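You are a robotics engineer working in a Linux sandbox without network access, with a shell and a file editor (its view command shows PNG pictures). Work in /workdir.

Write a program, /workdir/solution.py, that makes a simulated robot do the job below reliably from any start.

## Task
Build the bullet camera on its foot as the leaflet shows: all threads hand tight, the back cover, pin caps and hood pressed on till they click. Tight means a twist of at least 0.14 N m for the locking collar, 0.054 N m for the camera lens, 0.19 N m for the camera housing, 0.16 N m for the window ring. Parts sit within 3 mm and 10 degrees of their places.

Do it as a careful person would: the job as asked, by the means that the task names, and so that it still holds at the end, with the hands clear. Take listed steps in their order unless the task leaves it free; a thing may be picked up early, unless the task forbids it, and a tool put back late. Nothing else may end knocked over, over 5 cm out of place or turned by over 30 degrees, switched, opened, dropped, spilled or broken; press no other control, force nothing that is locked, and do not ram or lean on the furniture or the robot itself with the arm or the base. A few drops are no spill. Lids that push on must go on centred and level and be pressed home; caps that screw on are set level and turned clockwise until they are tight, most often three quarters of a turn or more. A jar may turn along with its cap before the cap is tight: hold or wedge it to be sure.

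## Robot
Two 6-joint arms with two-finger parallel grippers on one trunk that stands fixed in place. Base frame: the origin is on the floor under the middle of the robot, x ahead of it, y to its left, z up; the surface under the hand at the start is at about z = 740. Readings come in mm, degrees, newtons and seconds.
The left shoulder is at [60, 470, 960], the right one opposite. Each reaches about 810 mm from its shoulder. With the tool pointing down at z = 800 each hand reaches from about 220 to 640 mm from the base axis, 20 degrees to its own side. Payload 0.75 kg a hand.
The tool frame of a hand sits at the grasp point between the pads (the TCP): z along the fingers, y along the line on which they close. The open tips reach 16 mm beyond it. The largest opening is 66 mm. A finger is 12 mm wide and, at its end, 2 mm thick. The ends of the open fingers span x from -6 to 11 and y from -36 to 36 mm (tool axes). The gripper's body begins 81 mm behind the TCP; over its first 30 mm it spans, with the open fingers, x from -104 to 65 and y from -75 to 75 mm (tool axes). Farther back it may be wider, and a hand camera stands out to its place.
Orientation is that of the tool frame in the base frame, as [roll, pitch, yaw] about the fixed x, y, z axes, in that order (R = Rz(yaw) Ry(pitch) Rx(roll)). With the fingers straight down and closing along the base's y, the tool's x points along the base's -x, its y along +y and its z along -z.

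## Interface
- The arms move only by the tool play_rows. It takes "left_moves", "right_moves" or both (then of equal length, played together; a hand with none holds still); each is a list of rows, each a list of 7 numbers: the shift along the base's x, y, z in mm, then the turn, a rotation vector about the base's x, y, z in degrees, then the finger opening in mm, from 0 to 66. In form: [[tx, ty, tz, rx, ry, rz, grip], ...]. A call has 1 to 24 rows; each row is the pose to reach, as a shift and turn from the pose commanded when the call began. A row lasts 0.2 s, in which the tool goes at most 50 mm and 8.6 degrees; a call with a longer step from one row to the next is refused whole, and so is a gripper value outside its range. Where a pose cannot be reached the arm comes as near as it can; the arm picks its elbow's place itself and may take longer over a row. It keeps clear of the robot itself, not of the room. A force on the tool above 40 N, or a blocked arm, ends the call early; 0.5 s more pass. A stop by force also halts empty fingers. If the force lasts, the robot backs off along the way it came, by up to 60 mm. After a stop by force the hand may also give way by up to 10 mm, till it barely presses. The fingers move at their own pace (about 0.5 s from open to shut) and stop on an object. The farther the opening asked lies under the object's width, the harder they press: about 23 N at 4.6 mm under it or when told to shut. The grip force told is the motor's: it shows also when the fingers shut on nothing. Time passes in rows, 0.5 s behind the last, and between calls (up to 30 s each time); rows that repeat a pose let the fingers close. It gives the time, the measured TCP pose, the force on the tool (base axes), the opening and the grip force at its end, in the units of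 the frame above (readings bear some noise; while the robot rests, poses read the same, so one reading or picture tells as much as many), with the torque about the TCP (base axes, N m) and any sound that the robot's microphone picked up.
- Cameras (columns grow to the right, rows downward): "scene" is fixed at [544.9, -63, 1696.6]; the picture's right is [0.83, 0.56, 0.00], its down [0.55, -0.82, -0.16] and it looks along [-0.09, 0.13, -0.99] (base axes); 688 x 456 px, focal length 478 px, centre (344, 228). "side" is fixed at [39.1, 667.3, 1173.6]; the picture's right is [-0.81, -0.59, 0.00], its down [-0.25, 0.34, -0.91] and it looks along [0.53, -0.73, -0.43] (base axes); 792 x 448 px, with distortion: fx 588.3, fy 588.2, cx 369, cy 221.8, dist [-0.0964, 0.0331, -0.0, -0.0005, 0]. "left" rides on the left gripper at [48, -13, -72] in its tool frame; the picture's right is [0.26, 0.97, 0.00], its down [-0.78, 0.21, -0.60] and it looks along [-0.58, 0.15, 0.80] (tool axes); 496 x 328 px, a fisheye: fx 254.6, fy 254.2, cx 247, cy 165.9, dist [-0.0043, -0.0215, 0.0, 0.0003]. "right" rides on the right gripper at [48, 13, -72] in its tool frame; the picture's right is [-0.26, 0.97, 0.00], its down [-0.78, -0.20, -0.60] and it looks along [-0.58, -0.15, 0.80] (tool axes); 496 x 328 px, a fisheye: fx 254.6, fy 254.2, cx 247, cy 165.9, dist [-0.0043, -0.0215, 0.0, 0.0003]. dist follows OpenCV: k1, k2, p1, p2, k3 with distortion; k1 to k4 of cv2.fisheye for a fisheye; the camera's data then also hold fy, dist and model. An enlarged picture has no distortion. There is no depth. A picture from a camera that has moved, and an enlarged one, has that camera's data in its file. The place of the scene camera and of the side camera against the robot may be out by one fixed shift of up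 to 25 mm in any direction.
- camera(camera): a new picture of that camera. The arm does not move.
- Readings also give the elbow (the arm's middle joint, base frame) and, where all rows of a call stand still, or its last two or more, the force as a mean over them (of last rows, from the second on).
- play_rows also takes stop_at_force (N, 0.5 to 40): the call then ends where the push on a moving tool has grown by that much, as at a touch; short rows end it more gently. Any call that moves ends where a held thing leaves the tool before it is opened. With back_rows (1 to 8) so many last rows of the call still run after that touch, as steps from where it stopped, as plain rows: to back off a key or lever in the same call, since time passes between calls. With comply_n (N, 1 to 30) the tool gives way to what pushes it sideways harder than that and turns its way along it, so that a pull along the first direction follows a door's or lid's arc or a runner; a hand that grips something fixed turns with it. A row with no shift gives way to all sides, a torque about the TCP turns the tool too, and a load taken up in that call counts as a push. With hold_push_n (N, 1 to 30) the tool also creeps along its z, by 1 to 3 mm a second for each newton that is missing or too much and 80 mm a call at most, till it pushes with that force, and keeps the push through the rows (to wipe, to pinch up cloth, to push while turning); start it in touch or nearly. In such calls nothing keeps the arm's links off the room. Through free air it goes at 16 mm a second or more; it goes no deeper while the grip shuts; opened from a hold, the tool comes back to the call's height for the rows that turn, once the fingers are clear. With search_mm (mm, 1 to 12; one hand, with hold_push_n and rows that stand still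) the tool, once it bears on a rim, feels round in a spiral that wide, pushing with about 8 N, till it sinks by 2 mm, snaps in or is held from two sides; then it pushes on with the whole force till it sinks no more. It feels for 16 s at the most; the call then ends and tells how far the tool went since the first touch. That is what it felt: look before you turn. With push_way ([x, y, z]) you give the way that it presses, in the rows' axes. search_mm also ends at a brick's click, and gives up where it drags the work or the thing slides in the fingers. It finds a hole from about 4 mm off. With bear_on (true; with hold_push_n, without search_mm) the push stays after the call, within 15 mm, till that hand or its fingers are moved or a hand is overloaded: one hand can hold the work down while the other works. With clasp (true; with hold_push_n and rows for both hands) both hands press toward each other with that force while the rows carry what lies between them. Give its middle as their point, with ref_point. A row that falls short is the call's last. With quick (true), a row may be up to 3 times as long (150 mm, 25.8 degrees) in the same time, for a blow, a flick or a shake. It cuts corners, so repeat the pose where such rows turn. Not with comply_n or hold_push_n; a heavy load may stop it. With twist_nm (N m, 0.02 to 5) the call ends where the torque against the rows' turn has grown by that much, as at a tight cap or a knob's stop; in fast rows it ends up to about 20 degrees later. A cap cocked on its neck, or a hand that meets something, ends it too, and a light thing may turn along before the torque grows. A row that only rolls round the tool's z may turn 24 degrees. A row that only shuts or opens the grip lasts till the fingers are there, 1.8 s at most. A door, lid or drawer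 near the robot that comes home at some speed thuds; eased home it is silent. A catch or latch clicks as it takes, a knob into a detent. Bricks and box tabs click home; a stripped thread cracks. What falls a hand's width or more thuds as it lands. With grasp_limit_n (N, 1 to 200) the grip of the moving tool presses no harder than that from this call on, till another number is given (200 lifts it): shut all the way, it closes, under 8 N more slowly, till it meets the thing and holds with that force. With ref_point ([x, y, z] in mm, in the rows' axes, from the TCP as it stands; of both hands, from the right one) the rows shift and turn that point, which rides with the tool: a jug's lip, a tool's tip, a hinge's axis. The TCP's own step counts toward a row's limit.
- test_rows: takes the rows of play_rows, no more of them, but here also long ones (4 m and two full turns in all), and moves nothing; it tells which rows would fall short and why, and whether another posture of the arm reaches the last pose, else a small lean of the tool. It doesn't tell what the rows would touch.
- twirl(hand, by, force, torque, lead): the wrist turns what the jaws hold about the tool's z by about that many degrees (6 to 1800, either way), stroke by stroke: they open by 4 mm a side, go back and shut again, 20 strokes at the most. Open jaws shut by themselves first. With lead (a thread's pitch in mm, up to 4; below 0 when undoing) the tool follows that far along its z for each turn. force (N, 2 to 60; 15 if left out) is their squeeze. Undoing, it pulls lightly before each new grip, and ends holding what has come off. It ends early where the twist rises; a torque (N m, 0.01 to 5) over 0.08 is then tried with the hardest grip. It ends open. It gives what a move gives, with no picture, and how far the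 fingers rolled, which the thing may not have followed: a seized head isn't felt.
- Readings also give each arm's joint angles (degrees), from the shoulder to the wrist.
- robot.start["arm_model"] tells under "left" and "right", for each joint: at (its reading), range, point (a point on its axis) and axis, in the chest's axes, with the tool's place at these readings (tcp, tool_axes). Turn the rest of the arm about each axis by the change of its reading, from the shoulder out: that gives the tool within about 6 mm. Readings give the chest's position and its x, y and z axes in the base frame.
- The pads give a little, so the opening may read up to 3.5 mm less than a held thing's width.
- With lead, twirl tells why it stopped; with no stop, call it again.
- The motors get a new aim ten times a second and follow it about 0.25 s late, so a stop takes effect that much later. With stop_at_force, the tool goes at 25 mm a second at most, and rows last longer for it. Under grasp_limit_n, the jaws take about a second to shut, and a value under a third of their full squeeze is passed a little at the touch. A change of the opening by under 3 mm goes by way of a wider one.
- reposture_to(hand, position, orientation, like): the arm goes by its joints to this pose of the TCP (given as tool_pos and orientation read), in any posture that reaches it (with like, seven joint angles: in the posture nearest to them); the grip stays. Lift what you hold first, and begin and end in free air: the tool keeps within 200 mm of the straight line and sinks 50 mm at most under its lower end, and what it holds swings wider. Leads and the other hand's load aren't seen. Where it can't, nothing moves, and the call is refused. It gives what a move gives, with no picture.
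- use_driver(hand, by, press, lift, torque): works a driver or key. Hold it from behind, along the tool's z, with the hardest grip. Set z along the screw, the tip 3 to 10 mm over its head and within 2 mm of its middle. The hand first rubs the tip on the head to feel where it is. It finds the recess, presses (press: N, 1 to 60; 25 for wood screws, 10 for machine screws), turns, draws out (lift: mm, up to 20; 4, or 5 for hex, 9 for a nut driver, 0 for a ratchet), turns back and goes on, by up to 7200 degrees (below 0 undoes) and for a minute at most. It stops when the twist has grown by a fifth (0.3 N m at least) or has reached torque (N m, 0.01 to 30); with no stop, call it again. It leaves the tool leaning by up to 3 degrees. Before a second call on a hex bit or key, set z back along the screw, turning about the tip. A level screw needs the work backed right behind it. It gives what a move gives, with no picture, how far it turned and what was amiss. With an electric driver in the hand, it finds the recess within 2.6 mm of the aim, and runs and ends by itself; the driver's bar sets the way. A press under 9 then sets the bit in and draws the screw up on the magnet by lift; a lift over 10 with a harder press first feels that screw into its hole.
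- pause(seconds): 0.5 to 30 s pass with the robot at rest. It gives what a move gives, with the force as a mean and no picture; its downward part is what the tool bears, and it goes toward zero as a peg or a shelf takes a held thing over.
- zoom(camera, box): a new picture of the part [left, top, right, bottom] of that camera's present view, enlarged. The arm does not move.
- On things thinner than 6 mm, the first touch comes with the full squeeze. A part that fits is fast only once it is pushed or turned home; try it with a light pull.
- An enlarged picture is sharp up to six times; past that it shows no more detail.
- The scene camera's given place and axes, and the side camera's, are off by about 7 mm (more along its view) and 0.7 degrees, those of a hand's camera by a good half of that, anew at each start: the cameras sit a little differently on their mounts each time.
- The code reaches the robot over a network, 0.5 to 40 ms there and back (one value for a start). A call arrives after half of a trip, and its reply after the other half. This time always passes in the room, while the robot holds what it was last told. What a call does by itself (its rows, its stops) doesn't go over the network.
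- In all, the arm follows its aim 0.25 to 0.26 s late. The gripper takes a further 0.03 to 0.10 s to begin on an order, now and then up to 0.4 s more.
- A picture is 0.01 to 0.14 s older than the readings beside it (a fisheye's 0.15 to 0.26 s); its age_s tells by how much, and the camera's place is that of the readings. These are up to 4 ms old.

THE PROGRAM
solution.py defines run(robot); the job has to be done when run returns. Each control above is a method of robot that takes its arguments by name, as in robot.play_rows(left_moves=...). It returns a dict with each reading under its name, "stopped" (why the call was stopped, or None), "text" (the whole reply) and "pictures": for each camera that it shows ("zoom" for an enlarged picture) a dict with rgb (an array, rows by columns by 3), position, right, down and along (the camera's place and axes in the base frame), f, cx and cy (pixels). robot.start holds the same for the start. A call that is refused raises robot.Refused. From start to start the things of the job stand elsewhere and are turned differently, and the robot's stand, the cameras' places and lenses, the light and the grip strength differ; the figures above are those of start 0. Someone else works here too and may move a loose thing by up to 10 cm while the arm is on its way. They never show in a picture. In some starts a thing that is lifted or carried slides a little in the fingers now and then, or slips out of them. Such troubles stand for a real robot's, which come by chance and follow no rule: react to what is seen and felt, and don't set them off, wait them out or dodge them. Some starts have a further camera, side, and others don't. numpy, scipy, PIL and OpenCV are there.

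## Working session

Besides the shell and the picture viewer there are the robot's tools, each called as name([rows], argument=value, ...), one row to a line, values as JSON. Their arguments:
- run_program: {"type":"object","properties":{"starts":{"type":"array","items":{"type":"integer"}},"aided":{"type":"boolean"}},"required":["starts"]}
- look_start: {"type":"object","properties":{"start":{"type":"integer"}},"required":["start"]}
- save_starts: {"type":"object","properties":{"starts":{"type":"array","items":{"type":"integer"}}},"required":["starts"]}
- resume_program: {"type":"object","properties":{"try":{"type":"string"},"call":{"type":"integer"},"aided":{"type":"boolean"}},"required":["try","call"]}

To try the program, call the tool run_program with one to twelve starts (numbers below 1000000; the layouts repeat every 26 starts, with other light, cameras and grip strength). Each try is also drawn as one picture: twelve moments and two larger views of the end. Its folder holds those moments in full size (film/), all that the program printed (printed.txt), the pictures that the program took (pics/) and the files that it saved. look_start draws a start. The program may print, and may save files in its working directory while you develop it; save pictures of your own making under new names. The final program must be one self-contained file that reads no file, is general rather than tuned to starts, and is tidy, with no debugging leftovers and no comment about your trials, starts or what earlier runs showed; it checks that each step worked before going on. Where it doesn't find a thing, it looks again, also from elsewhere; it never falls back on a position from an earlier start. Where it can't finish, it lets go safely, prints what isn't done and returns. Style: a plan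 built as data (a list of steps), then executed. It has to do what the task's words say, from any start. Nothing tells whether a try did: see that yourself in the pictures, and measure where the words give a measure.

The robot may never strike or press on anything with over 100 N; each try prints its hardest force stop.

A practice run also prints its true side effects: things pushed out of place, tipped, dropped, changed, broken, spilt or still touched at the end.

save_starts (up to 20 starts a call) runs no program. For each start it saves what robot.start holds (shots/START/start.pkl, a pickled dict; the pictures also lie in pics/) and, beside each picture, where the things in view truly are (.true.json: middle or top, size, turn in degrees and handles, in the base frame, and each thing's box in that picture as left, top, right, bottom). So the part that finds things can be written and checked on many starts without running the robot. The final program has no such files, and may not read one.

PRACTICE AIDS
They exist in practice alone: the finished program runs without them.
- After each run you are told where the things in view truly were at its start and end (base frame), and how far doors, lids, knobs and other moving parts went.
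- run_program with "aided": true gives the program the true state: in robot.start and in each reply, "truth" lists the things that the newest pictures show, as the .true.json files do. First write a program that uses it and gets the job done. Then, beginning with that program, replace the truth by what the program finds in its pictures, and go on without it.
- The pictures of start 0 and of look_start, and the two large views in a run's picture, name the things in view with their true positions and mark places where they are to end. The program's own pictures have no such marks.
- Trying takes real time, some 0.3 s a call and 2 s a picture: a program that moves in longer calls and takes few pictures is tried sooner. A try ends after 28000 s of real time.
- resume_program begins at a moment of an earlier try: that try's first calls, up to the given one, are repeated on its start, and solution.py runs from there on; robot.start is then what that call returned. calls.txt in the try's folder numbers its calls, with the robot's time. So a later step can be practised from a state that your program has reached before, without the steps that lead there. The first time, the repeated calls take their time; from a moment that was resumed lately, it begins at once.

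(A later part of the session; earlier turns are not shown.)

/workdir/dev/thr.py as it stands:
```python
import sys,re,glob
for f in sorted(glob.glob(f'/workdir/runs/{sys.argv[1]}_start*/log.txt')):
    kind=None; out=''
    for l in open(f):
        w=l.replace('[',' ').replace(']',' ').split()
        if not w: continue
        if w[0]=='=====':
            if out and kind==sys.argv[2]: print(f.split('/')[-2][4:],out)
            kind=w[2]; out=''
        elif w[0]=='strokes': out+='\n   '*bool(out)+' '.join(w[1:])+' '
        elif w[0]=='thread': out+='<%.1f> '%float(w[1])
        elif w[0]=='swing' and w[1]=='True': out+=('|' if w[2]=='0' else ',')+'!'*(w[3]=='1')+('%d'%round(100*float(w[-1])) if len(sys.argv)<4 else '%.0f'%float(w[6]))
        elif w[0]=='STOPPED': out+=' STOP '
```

run_program(starts=[1,3,4,6,7,10,11,13,15,17,18,23], aided=true)

```text
start 1: the program ran to its end; ended at 2827 s after 2158 calls; force stops 0; side effects: none; picture: runs/037_start1/film.png
truly, at the start (base frame, mm): sealing ring middle [575.0, 351.0, 760.0], turned -90.0 degrees; power board middle [485.0, 355.0, 763.0], turned -90.0 degrees; sensor board middle [395.0, 355.0, 763.0], turned -90.0 degrees; infrared board middle [395.0, 275.0, 762.0], turned -90.0 degrees; short spacer middle [345.0, 88.0, 755.0], turned 106.0 degrees; short spacer middle [523.0, 303.0, 755.0], turned 148.0 degrees; short spacer middle [339.0, 57.0, 755.0], turned -86.0 degrees; short spacer middle [305.0, 54.0, 745.0], turned -94.0 degrees; locking collar middle [580.0, 424.0, 754.0], turned -77.0 degrees; back cover middle [476.0, 25.0, 788.0], turned 92.0 degrees; camera lens middle [329.0, 20.0, 763.0], turned -37.0 degrees; pin cap middle [650.0, -144.0, 744.0], turned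 -95.0 degrees; pin cap middle [414.0, 146.0, 756.0], turned -96.0 degrees; camera housing middle [634.0, 95.0, 777.0], turned -98.0 degrees; window ring middle [370.0, -154.0, 758.0], turned 15.0 degrees; sun hood middle [609.0, -67.0, 773.0], turned -41.0 degrees
truly, at the end (base frame, mm): sealing ring middle [575.0, 353.0, 760.0], turned -50.0 degrees; power board middle [530.0, 119.0, 822.0], turned -91.0 degrees; sensor board middle [531.0, 119.0, 835.0], turned -91.0 degrees; infrared board middle [531.0, 119.0, 847.0], turned -91.0 degrees; short spacer middle [531.0, 102.0, 837.0], turned 21.0 degrees; short spacer middle [531.0, 103.0, 824.0], turned 9.0 degrees; short spacer middle [531.0, 136.0, 824.0], turned 179.0 degrees; short spacer middle [531.0, 136.0, 837.0], turned -114.0 degrees; locking collar middle [531.0, 120.0, 786.0], turned -147.0 degrees; back cover middle [531.0, 120.0, 814.0], turned 89.0 degrees; camera lens middle [531.0, 119.0, 847.0], turned -17.0 degrees; pin cap middle [531.0, 137.0, 851.0], turned 120.0 degrees; pin cap middle [530.0, 103.0, 851.0], turned 104.0 degrees; camera housing middle [531.0, 119.0, 833.0], turned -59.0 degrees; window ring middle [531.0, 120.0, 862.0], turned 155.0 degrees; sun hood middle [531.0, 120.0, 868.0], turned -92.0 degrees
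collar: the housing left the fingers
seal: the seal has turned too far in the fingers
power: the power left the fingers
housing: the housing left the fingers
housing: no housing is in sight
window: the window does not sit in the fingers as it should

start 3: the program ran to its end; ended at 2054 s after 1539 calls; force stops 0; side effects: none; picture: runs/037_start3/film.png
truly, at the start (base frame, mm): sealing ring middle [575.0, 251.0, 760.0], turned -90.0 degrees; power board middle [485.0, 255.0, 763.0], turned -90.0 degrees; sensor board middle [395.0, 255.0, 763.0], turned -90.0 degrees; infrared board middle [395.0, 175.0, 762.0], turned -90.0 degrees; short spacer middle [295.0, 153.0, 745.0], turned -26.0 degrees; short spacer middle [497.0, -133.0, 755.0], turned -38.0 degrees; short spacer middle [582.0, -42.0, 755.0], turned 41.0 degrees; locking collar middle [444.0, -142.0, 756.0], turned -36.0 degrees; back cover middle [565.0, 177.0, 788.0], turned -13.0 degrees; camera lens middle [533.0, -149.0, 763.0], turned 87.0 degrees; pin cap middle [538.0, -290.0, 744.0], turned 179.0 degrees; camera housing middle [598.0, -108.0, 777.0], turned -19.0 degrees; window ring middle [367.0, -233.0, 758.0], turned 95.0 degrees; sun hood middle [418.0, 50.0, 773.0], turned -137.0 degrees; camera kit board middle [480.0, 20.0, 752.0], turned -90.0 degrees; camera foot middle [530.0, 20.0, 771.0], turned -90.0 degrees
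truly, at the end (base frame, mm): sealing ring middle [366.0, -118.0, 808.0], turned 130.0 degrees; power board middle [366.0, -118.0, 822.0], turned -178.0 degrees; sensor board middle [367.0, -117.0, 835.0], turned -178.0 degrees; infrared board middle [366.0, -116.0, 847.0], turned -178.0 degrees; short spacer middle [349.0, -118.0, 824.0], turned -6.0 degrees; short spacer middle [349.0, -117.0, 837.0], turned -68.0 degrees; short spacer middle [383.0, -116.0, 824.0], turned -62.0 degrees; locking collar middle [366.0, -117.0, 786.0], turned -22.0 degrees; back cover middle [366.0, -117.0, 814.0], turned -178.0 degrees; camera lens middle [367.0, -117.0, 847.0], turned 60.0 degrees; pin cap middle [349.0, -118.0, 851.0], turned 91.0 degrees; pin cap middle [383.0, -116.0, 851.0], turned 79.0 degrees; camera housing middle [366.0, -117.0, 842.0], turned -68.0 degrees; window ring middle [367.0, -233.0, 758.0], turned 95.0 degrees; sun hood middle [418.0, 50.0, 773.0], turned -137.0 degrees; red t-shirt middle [420.0, -470.0, 773.0], its own corners (two of the hem, then the upper outer ends) [[403.0, -336.0, 758.0], [396.0, -455.0, 812.0], [543.0, -376.0, 746.0], [333.0, -384.0, 789.0]], the middle of its top edge [459.0, -596.0, 757.0], 14% lying open
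housing: the camera's body is not where it was
housing: the housing left the fingers
housing: the camera's body is not where it was
housing: the camera's body is not where it was
housing: the camera's body is not where it was
housing: the camera's body is not where it was

start 4: the program ran to its end; ended at 1115 s after 680 calls; force stops 0; side effects: none; picture: runs/037_start4/film.png
truly, at the start (base frame, mm): sealing ring middle [575.0, 301.0, 760.0], turned -90.0 degrees; power board middle [485.0, 305.0, 763.0], turned -90.0 degrees; sensor board middle [395.0, 305.0, 763.0], turned -90.0 degrees; infrared board middle [395.0, 225.0, 762.0], turned -90.0 degrees; short spacer middle [294.0, 366.0, 745.0], turned -104.0 degrees; short spacer middle [418.0, -8.0, 755.0], turned 90.0 degrees; short spacer middle [326.0, -121.0, 755.0], turned 46.0 degrees; short spacer middle [582.0, 44.0, 755.0], turned 52.0 degrees; locking collar middle [503.0, 9.0, 756.0], turned 158.0 degrees; back cover middle [291.0, 187.0, 769.0], turned 56.0 degrees; camera lens middle [679.0, -187.0, 748.0], turned -17.0 degrees; pin cap middle [312.0, 260.0, 744.0], turned -81.0 degrees; pin cap middle [626.0, -222.0, 756.0], turned -178.0 degrees; camera housing middle [305.0, -32.0, 774.0], turned -165.0 degrees; window ring middle [491.0, -72.0, 758.0], turned -3.0 degrees; sun hood middle [535.0, -210.0, 773.0], turned -4.0 degrees
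truly, at the end (base frame, mm): sealing ring middle [575.0, 301.0, 760.0], turned -90.0 degrees; power board middle [485.0, 305.0, 763.0], turned -90.0 degrees; sensor board middle [395.0, 305.0, 763.0], turned -90.0 degrees; infrared board middle [395.0, 225.0, 762.0], turned -90.0 degrees; short spacer middle [294.0, 366.0, 745.0], turned -104.0 degrees; short spacer middle [418.0, -8.0, 755.0], turned 90.0 degrees; short spacer middle [326.0, -121.0, 755.0], turned 46.0 degrees; short spacer middle [369.0, 22.0, 755.0], turned -37.0 degrees; locking collar middle [530.0, 67.0, 789.0], turned -162.0 degrees; back cover middle [291.0, 187.0, 769.0], turned 56.0 degrees; camera lens middle [679.0, -187.0, 748.0], turned -17.0 degrees; pin cap middle [312.0, 260.0, 744.0], turned -81.0 degrees; pin cap middle [626.0, -222.0, 756.0], turned -178.0 degrees; camera housing middle [305.0, -32.0, 774.0], turned -165.0 degrees; window ring middle [491.0, -72.0, 758.0], turned -3.0 degrees; sun hood middle [535.0, -210.0, 773.0], turned -4.0 degrees
collar: the camera's body is not where it was
collar: the camera's body is not where it was
collar: no collar is in sight
collar: no collar is in sight
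collar: no collar is in sight
collar: no collar is in sight

start 6: the program ran to its end; ended at 1670 s after 1349 calls; force stops 0; side effects: none; picture: runs/037_start6/film.png
truly, at the start (base frame, mm): sealing ring middle [625.0, 201.0, 760.0], turned -90.0 degrees; power board middle [535.0, 205.0, 763.0], turned -90.0 degrees; sensor board middle [445.0, 205.0, 763.0], turned -90.0 degrees; infrared board middle [445.0, 125.0, 762.0], turned -90.0 degrees; short spacer middle [645.0, 262.0, 755.0], turned -156.0 degrees; short spacer middle [383.0, -284.0, 755.0], turned -85.0 degrees; short spacer middle [530.0, -337.0, 744.0], turned 148.0 degrees; short spacer middle [446.0, -164.0, 755.0], turned -80.0 degrees; locking collar middle [366.0, -187.0, 754.0], turned -105.0 degrees; back cover middle [364.0, 3.0, 778.0], turned 88.0 degrees; camera lens middle [659.0, -199.0, 763.0], turned 89.0 degrees; pin cap middle [520.0, -27.0, 756.0], turned -14.0 degrees; pin cap middle [468.0, 52.0, 756.0], turned -128.0 degrees; camera housing middle [444.0, -296.0, 777.0], turned 88.0 degrees; window ring middle [361.0, -92.0, 755.0], turned -173.0 degrees; sun hood middle [614.0, -288.0, 773.0], turned 91.0 degrees
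truly, at the end (base frame, mm): sealing ring middle [579.0, -30.0, 808.0], turned 148.0 degrees; power board middle [579.0, -30.0, 822.0], turned -90.0 degrees; sensor board middle [579.0, -30.0, 835.0], turned -91.0 degrees; infrared board middle [445.0, 125.0, 762.0], turned -90.0 degrees; short spacer middle [580.0, -47.0, 837.0], turned 154.0 degrees; short spacer middle [580.0, -13.0, 824.0], turned 21.0 degrees; short spacer middle [530.0, -338.0, 744.0], turned 149.0 degrees; short spacer middle [579.0, -47.0, 824.0], turned 160.0 degrees; locking collar middle [580.0, -30.0, 786.0], turned 110.0 degrees; back cover middle [580.0, -30.0, 814.0], turned 90.0 degrees; camera lens middle [659.0, -199.0, 763.0], turned 88.0 degrees; pin cap middle [520.0, -27.0, 756.0], turned -14.0 degrees; pin cap middle [468.0, 52.0, 756.0], turned -128.0 degrees; camera housing middle [444.0, -296.0, 777.0], turned 88.0 degrees; window ring middle [356.0, -122.0, 754.0], turned -153.0 degrees; sun hood middle [614.0, -288.0, 773.0], turned 91.0 degrees
seal: the seal does not go in
spacer: the spacer has turned too far in the fingers
spacer: no hand can take the spacer
spacer: no hand can take the spacer
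spacer: no hand can take the spacer
spacer: no hand can take the spacer
spacer: no hand can take the spacer
spacer: no hand can take the spacer

start 7: the program ran to its end; ended at 1882 s after 1438 calls; force stops 6, the hardest at 46 N; side effects: none; picture: runs/037_start7/film.png
truly, at the start (base frame, mm): sealing ring middle [575.0, 251.0, 760.0], turned -90.0 degrees; power board middle [485.0, 255.0, 763.0], turned -90.0 degrees; sensor board middle [395.0, 255.0, 763.0], turned -90.0 degrees; infrared board middle [395.0, 175.0, 762.0], turned -90.0 degrees; short spacer middle [400.0, -197.0, 755.0], turned 139.0 degrees; short spacer middle [475.0, 359.0, 745.0], turned 42.0 degrees; short spacer middle [287.0, 4.0, 745.0], turned 174.0 degrees; short spacer middle [348.0, 109.0, 755.0], turned 127.0 degrees; locking collar middle [340.0, 41.0, 756.0], turned -63.0 degrees; back cover middle [651.0, 286.0, 778.0], turned 82.0 degrees; camera lens middle [416.0, -94.0, 763.0], turned 21.0 degrees; pin cap middle [326.0, 198.0, 756.0], turned -113.0 degrees; pin cap middle [410.0, 90.0, 756.0], turned -9.0 degrees; camera housing middle [292.0, -111.0, 772.0], turned -149.0 degrees; window ring middle [486.0, -98.0, 758.0], turned 46.0 degrees; sun hood middle [633.0, -269.0, 770.0], turned 173.0 degrees
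truly, at the end (base frame, mm): sealing ring middle [533.0, 22.0, 808.0], turned -140.0 degrees; power board middle [533.0, 22.0, 822.0], turned -90.0 degrees; sensor board middle [533.0, 23.0, 835.0], turned -89.0 degrees; infrared board middle [397.0, 177.0, 762.0], turned -90.0 degrees; short spacer middle [384.0, -199.0, 755.0], turned 133.0 degrees; short spacer middle [533.0, 39.0, 824.0], turned -99.0 degrees; short spacer middle [533.0, 5.0, 837.0], turned 116.0 degrees; short spacer middle [533.0, 5.0, 824.0], turned 29.0 degrees; locking collar middle [533.0, 22.0, 786.0], turned -79.0 degrees; back cover middle [533.0, 22.0, 814.0], turned 90.0 degrees; camera lens middle [419.0, -92.0, 763.0], turned 21.0 degrees; pin cap middle [328.0, 200.0, 756.0], turned -113.0 degrees; pin cap middle [412.0, 92.0, 756.0], turned -9.0 degrees; camera housing middle [294.0, -110.0, 772.0], turned -147.0 degrees; window ring middle [489.0, -95.0, 758.0], turned 47.0 degrees; sun hood middle [635.0, -268.0, 770.0], turned 172.0 degrees
spacer: the right arm was stopped
spacer: the right arm was stopped
spacer: the right arm was stopped
spacer: the right arm was stopped
spacer: the right arm was stopped
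spacer: the right arm was stopped

start 10: the program ran to its end; ended at 1945 s after 1573 calls; force stops 0; side effects: none; picture: runs/037_start10/film.png
truly, at the start (base frame, mm): sealing ring middle [575.0, 251.0, 760.0], turned -90.0 degrees; power board middle [485.0, 255.0, 763.0], turned -90.0 degrees; sensor board middle [395.0, 255.0, 763.0], turned -90.0 degrees; infrared board middle [395.0, 175.0, 762.0], turned -90.0 degrees; short spacer middle [412.0, -189.0, 755.0], turned 82.0 degrees; short spacer middle [291.0, 278.0, 745.0], turned -32.0 degrees; short spacer middle [352.0, 139.0, 755.0], turned -94.0 degrees; short spacer middle [296.0, 102.0, 745.0], turned 93.0 degrees; locking collar middle [506.0, 316.0, 756.0], turned 74.0 degrees; back cover middle [620.0, 59.0, 788.0], turned -38.0 degrees; camera lens middle [516.0, -75.0, 763.0], turned 77.0 degrees; pin cap middle [309.0, -155.0, 744.0], turned 113.0 degrees; pin cap middle [303.0, -111.0, 746.0], turned -7.0 degrees; camera housing middle [619.0, -66.0, 777.0], turned 13.0 degrees; window ring middle [384.0, -254.0, 758.0], turned 66.0 degrees; sun hood middle [387.0, 43.0, 773.0], turned 177.0 degrees
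truly, at the end (base frame, mm): sealing ring middle [530.0, 19.0, 808.0], turned -139.0 degrees; power board middle [531.0, 19.0, 822.0], turned -92.0 degrees; sensor board middle [530.0, 19.0, 835.0], turned -92.0 degrees; infrared board middle [530.0, 19.0, 847.0], turned -92.0 degrees; short spacer middle [529.0, 3.0, 837.0], turned -160.0 degrees; short spacer middle [531.0, 37.0, 837.0], turned 77.0 degrees; short spacer middle [529.0, 2.0, 824.0], turned 23.0 degrees; short spacer middle [531.0, 37.0, 824.0], turned -125.0 degrees; locking collar middle [530.0, 20.0, 786.0], turned -64.0 degrees; back cover middle [530.0, 20.0, 814.0], turned -92.0 degrees; camera lens middle [530.0, 19.0, 847.0], turned 114.0 degrees; pin cap middle [531.0, 37.0, 851.0], turned 154.0 degrees; pin cap middle [529.0, 3.0, 851.0], turned 103.0 degrees; camera housing middle [530.0, 20.0, 837.0], turned 13.0 degrees; window ring middle [530.0, 20.0, 867.0], turned 175.0 degrees; sun hood middle [530.0, 20.0, 872.0], turned -89.0 degrees

start 11: the program ran to its end; ended at 1807 s after 1476 calls; force stops 0; side effects: none; picture: runs/037_start11/film.png
truly, at the start (base frame, mm): sealing ring middle [575.0, 151.0, 760.0], turned -90.0 degrees; power board middle [485.0, 155.0, 763.0], turned -90.0 degrees; sensor board middle [395.0, 155.0, 763.0], turned -90.0 degrees; infrared board middle [395.0, 75.0, 762.0], turned -90.0 degrees; short spacer middle [520.0, 26.0, 755.0], turned -108.0 degrees; short spacer middle [564.0, 98.0, 755.0], turned 128.0 degrees; short spacer middle [634.0, -111.0, 755.0], turned 87.0 degrees; short spacer middle [307.0, -277.0, 745.0], turned -30.0 degrees; locking collar middle [311.0, 136.0, 752.0], turned 140.0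 degrees; back cover middle [329.0, -142.0, 788.0], turned -5.0 degrees; camera lens middle [461.0, -399.0, 753.0], turned 57.0 degrees; pin cap middle [296.0, 45.0, 746.0], turned -26.0 degrees; pin cap middle [375.0, -37.0, 756.0], turned 8.0 degrees; camera housing middle [522.0, -260.0, 777.0], turned 19.0 degrees; window ring middle [411.0, -108.0, 758.0], turned -47.0 degrees; sun hood middle [392.0, -328.0, 773.0], turned 166.0 degrees
truly, at the end (base frame, mm): sealing ring middle [530.0, -80.0, 808.0], turned -152.0 degrees; power board middle [531.0, -80.0, 822.0], turned -91.0 degrees; sensor board middle [529.0, -80.0, 835.0], turned -91.0 degrees; infrared board middle [529.0, -80.0, 847.0], turned -91.0 degrees; short spacer middle [529.0, -97.0, 837.0], turned -31.0 degrees; short spacer middle [530.0, -63.0, 824.0], turned 68.0 degrees; short spacer middle [530.0, -63.0, 837.0], turned 65.0 degrees; short spacer middle [529.0, -98.0, 824.0], turned -166.0 degrees; locking collar middle [530.0, -80.0, 786.0], turned 83.0 degrees; back cover middle [530.0, -80.0, 814.0], turned -91.0 degrees; camera lens middle [529.0, -80.0, 847.0], turned -152.0 degrees; pin cap middle [530.0, -63.0, 851.0], turned 45.0 degrees; pin cap middle [530.0, -97.0, 851.0], turned 8.0 degrees; camera housing middle [530.0, -80.0, 837.0], turned 7.0 degrees; window ring middle [530.0, -80.0, 867.0], turned -86.0 degrees; sun hood middle [530.0, -80.0, 872.0], turned -91.0 degrees
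spacer: the spacer is not where it was

start 13: the program ran to its end; ended at 1417 s after 1103 calls; force stops 0; side effects: none; picture: runs/037_start13/film.png
truly, at the start (base frame, mm): sealing ring middle [575.0, 351.0, 760.0], turned -90.0 degrees; power board middle [485.0, 355.0, 763.0], turned -90.0 degrees; sensor board middle [395.0, 355.0, 763.0], turned -90.0 degrees; infrared board middle [395.0, 275.0, 762.0], turned -90.0 degrees; short spacer middle [593.0, -48.0, 755.0], turned 172.0 degrees; short spacer middle [464.0, -87.0, 755.0], turned -86.0 degrees; short spacer middle [296.0, 81.0, 745.0], turned -68.0 degrees; short spacer middle [329.0, -122.0, 755.0], turned -71.0 degrees; locking collar middle [501.0, -121.0, 756.0], turned -12.0 degrees; back cover middle [509.0, 4.0, 788.0], turned 24.0 degrees; camera lens middle [446.0, 300.0, 763.0], turned -43.0 degrees; pin cap middle [508.0, -195.0, 746.0], turned -39.0 degrees; pin cap middle [493.0, -169.0, 756.0], turned 7.0 degrees; camera housing middle [433.0, -171.0, 777.0], turned -90.0 degrees; window ring middle [310.0, 140.0, 755.0], turned 83.0 degrees; sun hood middle [355.0, -45.0, 773.0], turned 117.0 degrees
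truly, at the end (base frame, mm): sealing ring middle [527.0, 123.0, 814.0], turned -102.0 degrees; power board middle [526.0, 126.0, 828.0], turned -84.0 degrees; sensor board middle [523.0, 127.0, 840.0], turned -84.0 degrees; infrared board middle [395.0, 275.0, 762.0], turned -90.0 degrees; short spacer middle [593.0, -48.0, 755.0], turned 172.0 degrees; short spacer middle [372.0, 36.0, 755.0], turned 123.0 degrees; short spacer middle [527.0, 109.0, 833.0], turned -122.0 degrees; short spacer middle [523.0, 142.0, 827.0], turned -50.0 degrees; locking collar middle [531.0, 120.0, 793.0], turned 45.0 degrees; back cover middle [527.0, 124.0, 820.0], turned 96.0 degrees; camera lens middle [446.0, 300.0, 763.0], turned -43.0 degrees; pin cap middle [493.0, -169.0, 756.0], turned 7.0 degrees; camera housing middle [433.0, -171.0, 777.0], turned -90.0 degrees; window ring middle [309.0, 140.0, 755.0], turned 83.0 degrees; sun hood middle [355.0, -45.0, 773.0], turned 117.0 degrees; red t-shirt middle [420.0, -370.0, 773.0], its own corners (two of the hem, then the upper outer ends) [[403.0, -236.0, 758.0], [396.0, -355.0, 812.0], [543.0, -276.0, 746.0], [333.0, -284.0, 789.0]], the middle of its top edge [459.0, -496.0, 757.0], 14% lying open
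spacer: the camera's body is not where it was
spacer: the camera's body is not where it was
spacer: the camera's body is not where it was
spacer: the spacer is not where it was
spacer: the camera's body is not where it was
spacer: the camera's body is not where it was

start 15: the program ran to its end; ended at 2012 s after 1574 calls; force stops 0; side effects: none; picture: runs/037_start15/film.png
truly, at the start (base frame, mm): sealing ring middle [575.0, 251.0, 760.0], turned -90.0 degrees; power board middle [485.0, 255.0, 763.0], turned -90.0 degrees; sensor board middle [395.0, 255.0, 763.0], turned -90.0 degrees; infrared board middle [395.0, 175.0, 762.0], turned -90.0 degrees; short spacer middle [650.0, 269.0, 745.0], turned 21.0 degrees; short spacer middle [293.0, 100.0, 745.0], turned -100.0 degrees; short spacer middle [307.0, 238.0, 744.0], turned -88.0 degrees; locking collar middle [361.0, 89.0, 756.0], turned 136.0 degrees; back cover middle [582.0, 112.0, 788.0], turned 6.0 degrees; camera lens middle [619.0, -207.0, 763.0], turned 95.0 degrees; pin cap middle [455.0, -158.0, 756.0], turned 35.0 degrees; pin cap middle [332.0, -97.0, 756.0], turned -107.0 degrees; camera housing middle [539.0, -147.0, 777.0], turned 19.0 degrees; window ring middle [440.0, 75.0, 758.0], turned -103.0 degrees; sun hood middle [540.0, -261.0, 773.0], turned 95.0 degrees; camera kit board middle [480.0, 20.0, 752.0], turned -90.0 degrees
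truly, at the end (base frame, mm): sealing ring middle [530.0, 20.0, 808.0], turned -138.0 degrees; power board middle [529.0, 21.0, 822.0], turned -90.0 degrees; sensor board middle [530.0, 20.0, 835.0], turned -91.0 degrees; infrared board middle [530.0, 20.0, 847.0], turned -91.0 degrees; short spacer middle [530.0, 37.0, 824.0], turned 7.0 degrees; short spacer middle [530.0, 4.0, 824.0], turned -159.0 degrees; short spacer middle [530.0, 37.0, 837.0], turned 176.0 degrees; locking collar middle [530.0, 20.0, 786.0], turned -105.0 degrees; back cover middle [530.0, 20.0, 814.0], turned -90.0 degrees; camera lens middle [530.0, 20.0, 847.0], turned 101.0 degrees; pin cap middle [530.0, 37.0, 851.0], turned -53.0 degrees; pin cap middle [530.0, 3.0, 851.0], turned 26.0 degrees; camera housing middle [530.0, 20.0, 837.0], turned 90.0 degrees; window ring middle [530.0, 20.0, 867.0], turned -148.0 degrees; sun hood middle [530.0, 20.0, 872.0], turned -89.0 degrees; red t-shirt middle [420.0, -470.0, 773.0], its own corners (two of the hem, then the upper outer ends) [[403.0, -336.0, 758.0], [396.0, -455.0, 812.0], [543.0, -376.0, 746.0], [333.0, -384.0, 789.0]], the middle of its top edge [459.0, -596.0, 757.0], 14% lying open
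spacer: the spacer is not where it was

start 17: the program ran to its end; ended at 2932 s after 2089 calls; force stops 0; side effects: none; picture: runs/037_start17/film.png
truly, at the start (base frame, mm): sealing ring middle [575.0, 151.0, 760.0], turned -90.0 degrees; power board middle [485.0, 155.0, 763.0], turned -90.0 degrees; sensor board middle [395.0, 155.0, 763.0], turned -90.0 degrees; infrared board middle [395.0, 75.0, 762.0], turned -90.0 degrees; short spacer middle [413.0, 253.0, 745.0], turned -147.0 degrees; short spacer middle [436.0, -359.0, 755.0], turned 124.0 degrees; short spacer middle [291.0, 146.0, 745.0], turned -115.0 degrees; short spacer middle [481.0, -364.0, 755.0], turned 81.0 degrees; locking collar middle [309.0, -147.0, 752.0], turned -131.0 degrees; back cover middle [298.0, -56.0, 778.0], turned 9.0 degrees; camera lens middle [609.0, -56.0, 763.0], turned 14.0 degrees; pin cap middle [326.0, 12.0, 756.0], turned -153.0 degrees; pin cap middle [605.0, -115.0, 756.0], turned 148.0 degrees; camera housing middle [597.0, -227.0, 777.0], turned 80.0 degrees; window ring middle [304.0, -230.0, 754.0], turned 46.0 degrees; sun hood middle [495.0, -283.0, 773.0], turned -10.0 degrees
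truly, at the end (base frame, mm): sealing ring middle [531.0, -80.0, 808.0], turned -148.0 degrees; power board middle [531.0, -80.0, 822.0], turned -90.0 degrees; sensor board middle [531.0, -80.0, 835.0], turned -90.0 degrees; infrared board middle [531.0, -80.0, 847.0], turned -90.0 degrees; short spacer middle [530.0, -63.0, 837.0], turned 70.0 degrees; short spacer middle [530.0, -63.0, 824.0], turned -110.0 degrees; short spacer middle [531.0, -97.0, 837.0], turned -152.0 degrees; short spacer middle [530.0, -96.0, 824.0], turned -121.0 degrees; locking collar middle [530.0, -80.0, 786.0], turned 66.0 degrees; back cover middle [530.0, -80.0, 814.0], turned -90.0 degrees; camera lens middle [531.0, -80.0, 847.0], turned 83.0 degrees; pin cap middle [530.0, -63.0, 851.0], turned 171.0 degrees; pin cap middle [530.0, -97.0, 851.0], turned -125.0 degrees; camera housing middle [530.0, -80.0, 837.0], turned 91.0 degrees; window ring middle [530.0, -80.0, 867.0], turned -101.0 degrees; sun hood middle [530.0, -80.0, 872.0], turned -88.0 degrees
seal: the seal has turned too far in the fingers
spacer: no spacer is in sight
spacer: no spacer is in sight
spacer: no spacer is in sight
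spacer: no spacer is in sight

start 18: the program ran to its end; ended at 2479 s after 1734 calls; force stops 6, the hardest at 51 N; side effects: none; picture: runs/037_start18/film.png
truly, at the start (base frame, mm): sealing ring middle [575.0, 151.0, 760.0], turned -90.0 degrees; power board middle [485.0, 155.0, 763.0], turned -90.0 degrees; sensor board middle [395.0, 155.0, 763.0], turned -90.0 degrees; infrared board middle [395.0, 75.0, 762.0], turned -90.0 degrees; locking collar middle [455.0, -87.0, 756.0], turned -102.0 degrees; back cover middle [433.0, 238.0, 778.0], turned 83.0 degrees; camera lens middle [542.0, -373.0, 763.0], turned -88.0 degrees; pin cap middle [437.0, 82.0, 756.0], turned 178.0 degrees; pin cap middle [344.0, -109.0, 756.0], turned -46.0 degrees; camera housing middle [575.0, 10.0, 777.0], turned -7.0 degrees; window ring middle [566.0, -253.0, 758.0], turned 13.0 degrees; sun hood middle [327.0, -201.0, 773.0], turned 158.0 degrees; camera kit board middle [480.0, -80.0, 752.0], turned -90.0 degrees; camera foot middle [530.0, -80.0, 771.0], turned -90.0 degrees
truly, at the end (base frame, mm): sealing ring middle [531.0, -78.0, 808.0], turned -149.0 degrees; power board middle [532.0, -78.0, 822.0], turned -90.0 degrees; sensor board middle [397.0, 157.0, 763.0], turned -90.0 degrees; infrared board middle [397.0, 77.0, 762.0], turned -90.0 degrees; short spacer middle [368.0, 6.0, 755.0], turned 138.0 degrees; locking collar middle [531.0, -78.0, 786.0], turned -112.0 degrees; back cover middle [531.0, -78.0, 814.0], turned -90.0 degrees; camera lens middle [543.0, -371.0, 763.0], turned -88.0 degrees; pin cap middle [439.0, 84.0, 756.0], turned 178.0 degrees; pin cap middle [345.0, -107.0, 756.0], turned -46.0 degrees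; camera housing middle [577.0, 12.0, 777.0], turned -7.0 degrees; window ring middle [567.0, -251.0, 758.0], turned 12.0 degrees; sun hood middle [328.0, -199.0, 773.0], turned 158.0 degrees; red t-shirt middle [420.0, -570.0, 773.0], its own corners (two of the hem, then the upper outer ends) [[403.0, -436.0, 758.0], [396.0, -555.0, 812.0], [543.0, -476.0, 746.0], [333.0, -484.0, 789.0]], the middle of its top edge [459.0, -696.0, 757.0], 14% lying open; grey washing basket middle [430.0, -576.0, 760.0], turned -90.0 degrees; teal t-shirt middle [674.0, 401.0, 772.0], its own corners (two of the hem, then the upper outer ends) [[648.0, 552.0, 749.0], [667.0, 406.0, 806.0], [795.0, 494.0, 745.0], [589.0, 485.0, 786.0]], the middle of its top edge [711.0, 270.0, 752.0], 15% lying open
seal: the seal does not go in
spacer: the right arm was stopped
spacer: the right arm was stopped
spacer: the right arm was stopped
spacer: the right arm was stopped
spacer: the right arm was stopped
spacer: the right arm was stopped

start 23: the program ran to its end; ended at 2121 s after 1669 calls; force stops 0; side effects: none; picture: runs/037_start23/film.png
truly, at the start (base frame, mm): sealing ring middle [575.0, 301.0, 760.0], turned -90.0 degrees; power board middle [485.0, 305.0, 763.0], turned -90.0 degrees; sensor board middle [395.0, 305.0, 763.0], turned -90.0 degrees; infrared board middle [395.0, 225.0, 762.0], turned -90.0 degrees; short spacer middle [296.0, -109.0, 745.0], turned 53.0 degrees; short spacer middle [327.0, -100.0, 755.0], turned -69.0 degrees; short spacer middle [329.0, -26.0, 755.0], turned 51.0 degrees; short spacer middle [590.0, 64.0, 755.0], turned -154.0 degrees; locking collar middle [549.0, 132.0, 756.0], turned -154.0 degrees; back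 cover middle [568.0, -127.0, 788.0], turned 177.0 degrees; camera lens middle [494.0, 228.0, 763.0], turned 168.0 degrees; pin cap middle [290.0, 112.0, 746.0], turned 125.0 degrees; camera housing middle [544.0, -213.0, 777.0], turned -70.0 degrees; window ring middle [388.0, -158.0, 758.0], turned 27.0 degrees; sun hood middle [669.0, -206.0, 769.0], turned 48.0 degrees; camera kit board middle [480.0, 70.0, 752.0], turned -90.0 degrees
truly, at the end (base frame, mm): sealing ring middle [531.0, 69.0, 808.0], turned -119.0 degrees; power board middle [531.0, 69.0, 822.0], turned -89.0 degrees; sensor board middle [530.0, 70.0, 835.0], turned -89.0 degrees; infrared board middle [531.0, 70.0, 847.0], turned -89.0 degrees; short spacer middle [530.0, 87.0, 837.0], turned 41.0 degrees; short spacer middle [531.0, 53.0, 837.0], turned -68.0 degrees; short spacer middle [531.0, 87.0, 824.0], turned 68.0 degrees; short spacer middle [531.0, 52.0, 824.0], turned -156.0 degrees; locking collar middle [531.0, 70.0, 786.0], turned -122.0 degrees; back cover middle [531.0, 70.0, 814.0], turned 91.0 degrees; camera lens middle [530.0, 70.0, 847.0], turned 38.0 degrees; pin cap middle [531.0, 53.0, 851.0], turned -155.0 degrees; camera housing middle [531.0, 70.0, 837.0], turned 11.0 degrees; window ring middle [531.0, 70.0, 867.0], turned 137.0 degrees; sun hood middle [531.0, 70.0, 872.0], turned -90.0 degrees; red t-shirt middle [420.0, -420.0, 773.0], its own corners (two of the hem, then the upper outer ends) [[403.0, -286.0, 758.0], [396.0, -405.0, 812.0], [543.0, -326.0, 746.0], [333.0, -334.0, 789.0]], the middle of its top edge [459.0, -546.0, 757.0], 14% lying open
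```

```bash
cd /workdir
grep -h "===== 99" runs/037_*/log.txt | awk '{printf "%s/%s ", $5,$11}'; echo; cat runs/037_*/log.txt | grep STOPPED | cut -c1-150 | sed 's/row [0-9]*/row/; s/[0-9.]* N m/X/g; s/(left hand)//; s/(right hand)//' | sort | uniq -c | sort -rn | head; for k in collar lens housing window; do echo $k; python dev/thr.py 037 $k | sed 's/ STOP //g' | awk '{n=length($0); print substr($0,1,28) " … " substr($0,n>95?n-66:29)}'; done
```

```text
2827.2/3833 1944.9/3381 1807.5/3081 1416.9/1990 2012.2/3399 2932.0/4031 2479.1/3208 2121.0/3565 2053.9/3157 1114.9/1603 1670.1/2480 1881.6/3065 
     25 STOPPED stopped in row : the torque grew by the amount asked; the commanded pose is now the measured one
      6 STOPPED stopped in row : the force on the tool passed its limit at 40 N (the readings are from after the stop); the commanded pose is no
      4 STOPPED stopped in row : the held thing left the tool; the commanded pose is now the measured one
      2 STOPPED stopped in row : the force on the tool passed its limit at 50 N (the readings are from after the stop); the commanded pose is no
      2 STOPPED stopped in row : the force on the tool passed its limit at 44 N (the readings are from after the stop); the commanded pose is no
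      1 STOPPED stopped in row : the force on the tool passed its limit at 51 N (the readings are from after the stop); the commanded pose is no
      1 STOPPED stopped in row : the force on the tool passed its limit at 46 N (the readings are from after the stop); the commanded pose is no
collar
start1  … 
   left 10 20.0 -90.0 <4.7>  … 4,3,1|5,4,2|6,4,5<1.8> |2,4,7|5,7,1|3,6,7<0.5> |5,4,18|15|25<-0.1> 
start10 left 35 0.0 -90.0 <4 … 2.6> |6,3,5|11,1,3|7,4,3<1.5> |4,5,3|6,-3,5|12,3,21<0.6> |!-2<0.3> 
start11 right 25 100.0 -10.0 … > |7,0,-1|9,0,1|3,0,5<1.8> |3,3,4|4,6,6|0,3,7<0.6> |0,8,33|23<0.4> 
start13 left 15 20.0 -90.0 < … 6|3,3,6|2,2,2<2.0> |3,0,9|4,5,1|1,0,3<0.6> |-2,1,13|!-25|!-27<0.5> 
start15 left 35 0.0 -90.0 <4 … <2.6> |8,5,4|8,5,0|7,5,4<1.4> |-1,4,4|7,7,2|1,4,24<0.5> |!-26<0.3> 
start17 right 25 90.0 -20.0  … ,3,1|5,3,4|4,3,4<1.9> |1,6,2|-2,3,-2|-3,0,4<0.7> |1,0,!-35|25<0.5> 
start18 right 20 100.0 -10.0 … ,3,5|6,7,2|6,8,4<2.0> |6,3,5|9,5,4|3,4,4<0.6> |9,4,11|29|!-27<0.4> 
start23 left 25 10.0 -100.0  … -1,3|7,5,2|5,-1,7<2.0> |4,6,-1|2,6,-3|8,5,5<0.6> |5,2,19|!-19<0.2> 
start3 left 35 0.0 -90.0 <4. … 5> |7,1,5|10,-1,8|7,-2,4<1.5> |10,1,6|10,-3,4|4,2,18<0.4> |30<0.5> 
start4 left 25 10.0 -100.0 < … .4> |2,3,6|1,7,7|4,4,10<2.0> |1,5,7|5,1,3|2,3,4<0.6> |4,4,!-40|!-29
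   left 25 10.0 -100.0  … 
start6 right 40 70.0 10.0 <4 … 12<1.7> |3,-1,10|2,-2,11|6,3,12|2,7,8<0.8> |5,1,11|3,-3,30|23<0.4> 
start7 left 35 0.0 -90.0 <4. … 2<2.5> |3,1,7|-3,2,9|-1,0,9<1.4> |4,2,5|4,1,6|6,3,26<0.3> |29<0.3> 
lens
start1 left 15 330.0 250.0 < … 8> |3,-1|5,0|0,0|1,9|!-19<0.0> |8|6|8|8|9,15<-0.1> |12|10|16<-0.1> 
start10 left 30 340.0 270.0  … |12|12<0.0> |10|7,13|10,14|10,17|14<-0.0> |9|7|7|12,13|12,20<-0.0> 
start11 right 25 90.0 30.0 < … 1|2,2|6,1<1.1> |3,-1|3,1|2,2|3,1|4,-1|3,5<0.1> |13,12|!-5|18<-0.1> 
start15 left 30 340.0 270.0  … -1|2,-4|1,-1<1.2> |1,0|4,1|2,5|2,-3|-2,-2<0.2> |3,8|!-14|!-16<0.1> 
start17 right 25 100.0 30.0  … 7,0|4,-4,-1|0,1,0|3,1,-2|0,-3,-1<0.1> |3,11,15|13,10,11|15|16<0.1> 
start23 left 25 330.0 270.0  … 1> |11,4|14|12,9|11,7|10,10|14<-0.2> |12,6|10,10|15|14|14|18<-0.2> 
start3 left 30 340.0 270.0 < … |3,2|8,1|4,5<1.1> |2,1|3,4|6,2|4,-1|5,1<0.0> |1,11|!-12|!-15<-0.0> 
housing
start1  … 
   left 15 20.0 -90.0 <-4.6> …  |6,-2,7|2,-3,-3|3,-2,7<-4.4> |3,1,3|6,4,0|4,0,4<-4.5> 
start10 left 35 0.0 -90.0 <4 … .3> |8,1,7|10,5,4|8,8,0<0.9> |9,5,8|10,5,5|6,5,34<-0.1> |!-60<0.4> 
start11 right 30 100.0 -10.0 … 3,-3|5,6,0|6,2,0<1.5> |8,5,2|10,3,2|7,8,3<-0.3> |5,6,!-41|36<-0.2> 
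start15 left 35 0.0 -90.0 <4 … .4> |4,7,3|2,8,4|1,4,1<1.1> |1,4,5|-2,11,9|5,4,31<0.1> |!-32<-0.4> 
start17 right 30 90.0 -20.0  … ,7,9|1,6,8|7,4,14<2.4> |1,6,10|2,3,9|5,7,10<0.9> |7,4,!-40|27<0.2> 
start23 left 30 10.0 -100.0  … 1,-1,6|10,1,8|4,3,6<1.9> |9,1,6|1,7,6|4,1,6<0.6> |9,2,!-40|27<0.2> 
start3  … 
window
start1 left 15 20.0 -90.0 <- … 1.1> |7,-5,6|6,3,10|3,3,6<-1.1> |3,-1,6|4,0,11|5,2,8<-1.0> 
start10 left 35 0.0 -90.0 <4 … <1.6> |5,2,8|11,4,7|5,4,9<0.5> |8,4,6|8,4,5|7,3,20<-0.5> |44<-0.6> 
start11 right 30 100.0 -10.0 … -2,1|3,6,5|9,4,2<2.0> |5,1,5|11,-1,4|5,2,-4<0.8> |7,6,30|!-25<0.0> 
start15 left 35 0.0 -90.0 <4 … 0,4|9,4,3|3,3,4<0.8> |10,-3,3|11,3,3|8,2,3<-0.4> |13,1,32|31<-0.1> 
start17 right 30 90.0 -20.0  … 3|9,5,4|7,4,3<2.1> |6,1,2|9,6,3|7,2,2<0.7> |11,5,!-37|14|!-38<0.1> 
start23 left 30 10.0 -100.0  … 1> |5,-1,8|5,4,4|10,7,2<-0.1> |10,1,18|!-20|4<-0.0> |18|!-31<-0.5> 
```

```bash
cd /workdir; ls; wc -l src/*; ls runs | tail -20
```

```text
__pycache__
dev
pics
runs
shots
solution.py
src
start0
    94 src/a_maths.py
   164 src/b_shapes.py
   107 src/c_parts.py
   207 src/d_vision.py
    60 src/e_kinematics.py
    94 src/f_calibration.py
    46 src/g_gripper.py
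   255 src/h_arm.py
   111 src/i_bench.py
   115 src/j_planning.py
   213 src/j_seeing.py
    78 src/k1_bench.py
   110 src/k2_finding.py
   172 src/k3_handling.py
   398 src/l_fitting.py
    50 src/m_plan.py
    11 src/z_run.py
  2285 total
036_start0
036_start12
036_start16
036_start2
036_start21
036_start5
036_start8
036_start9
037_start1
037_start10
037_start11
037_start13
037_start15
037_start17
037_start18
037_start23
037_start3
037_start4
037_start6
037_start7
```

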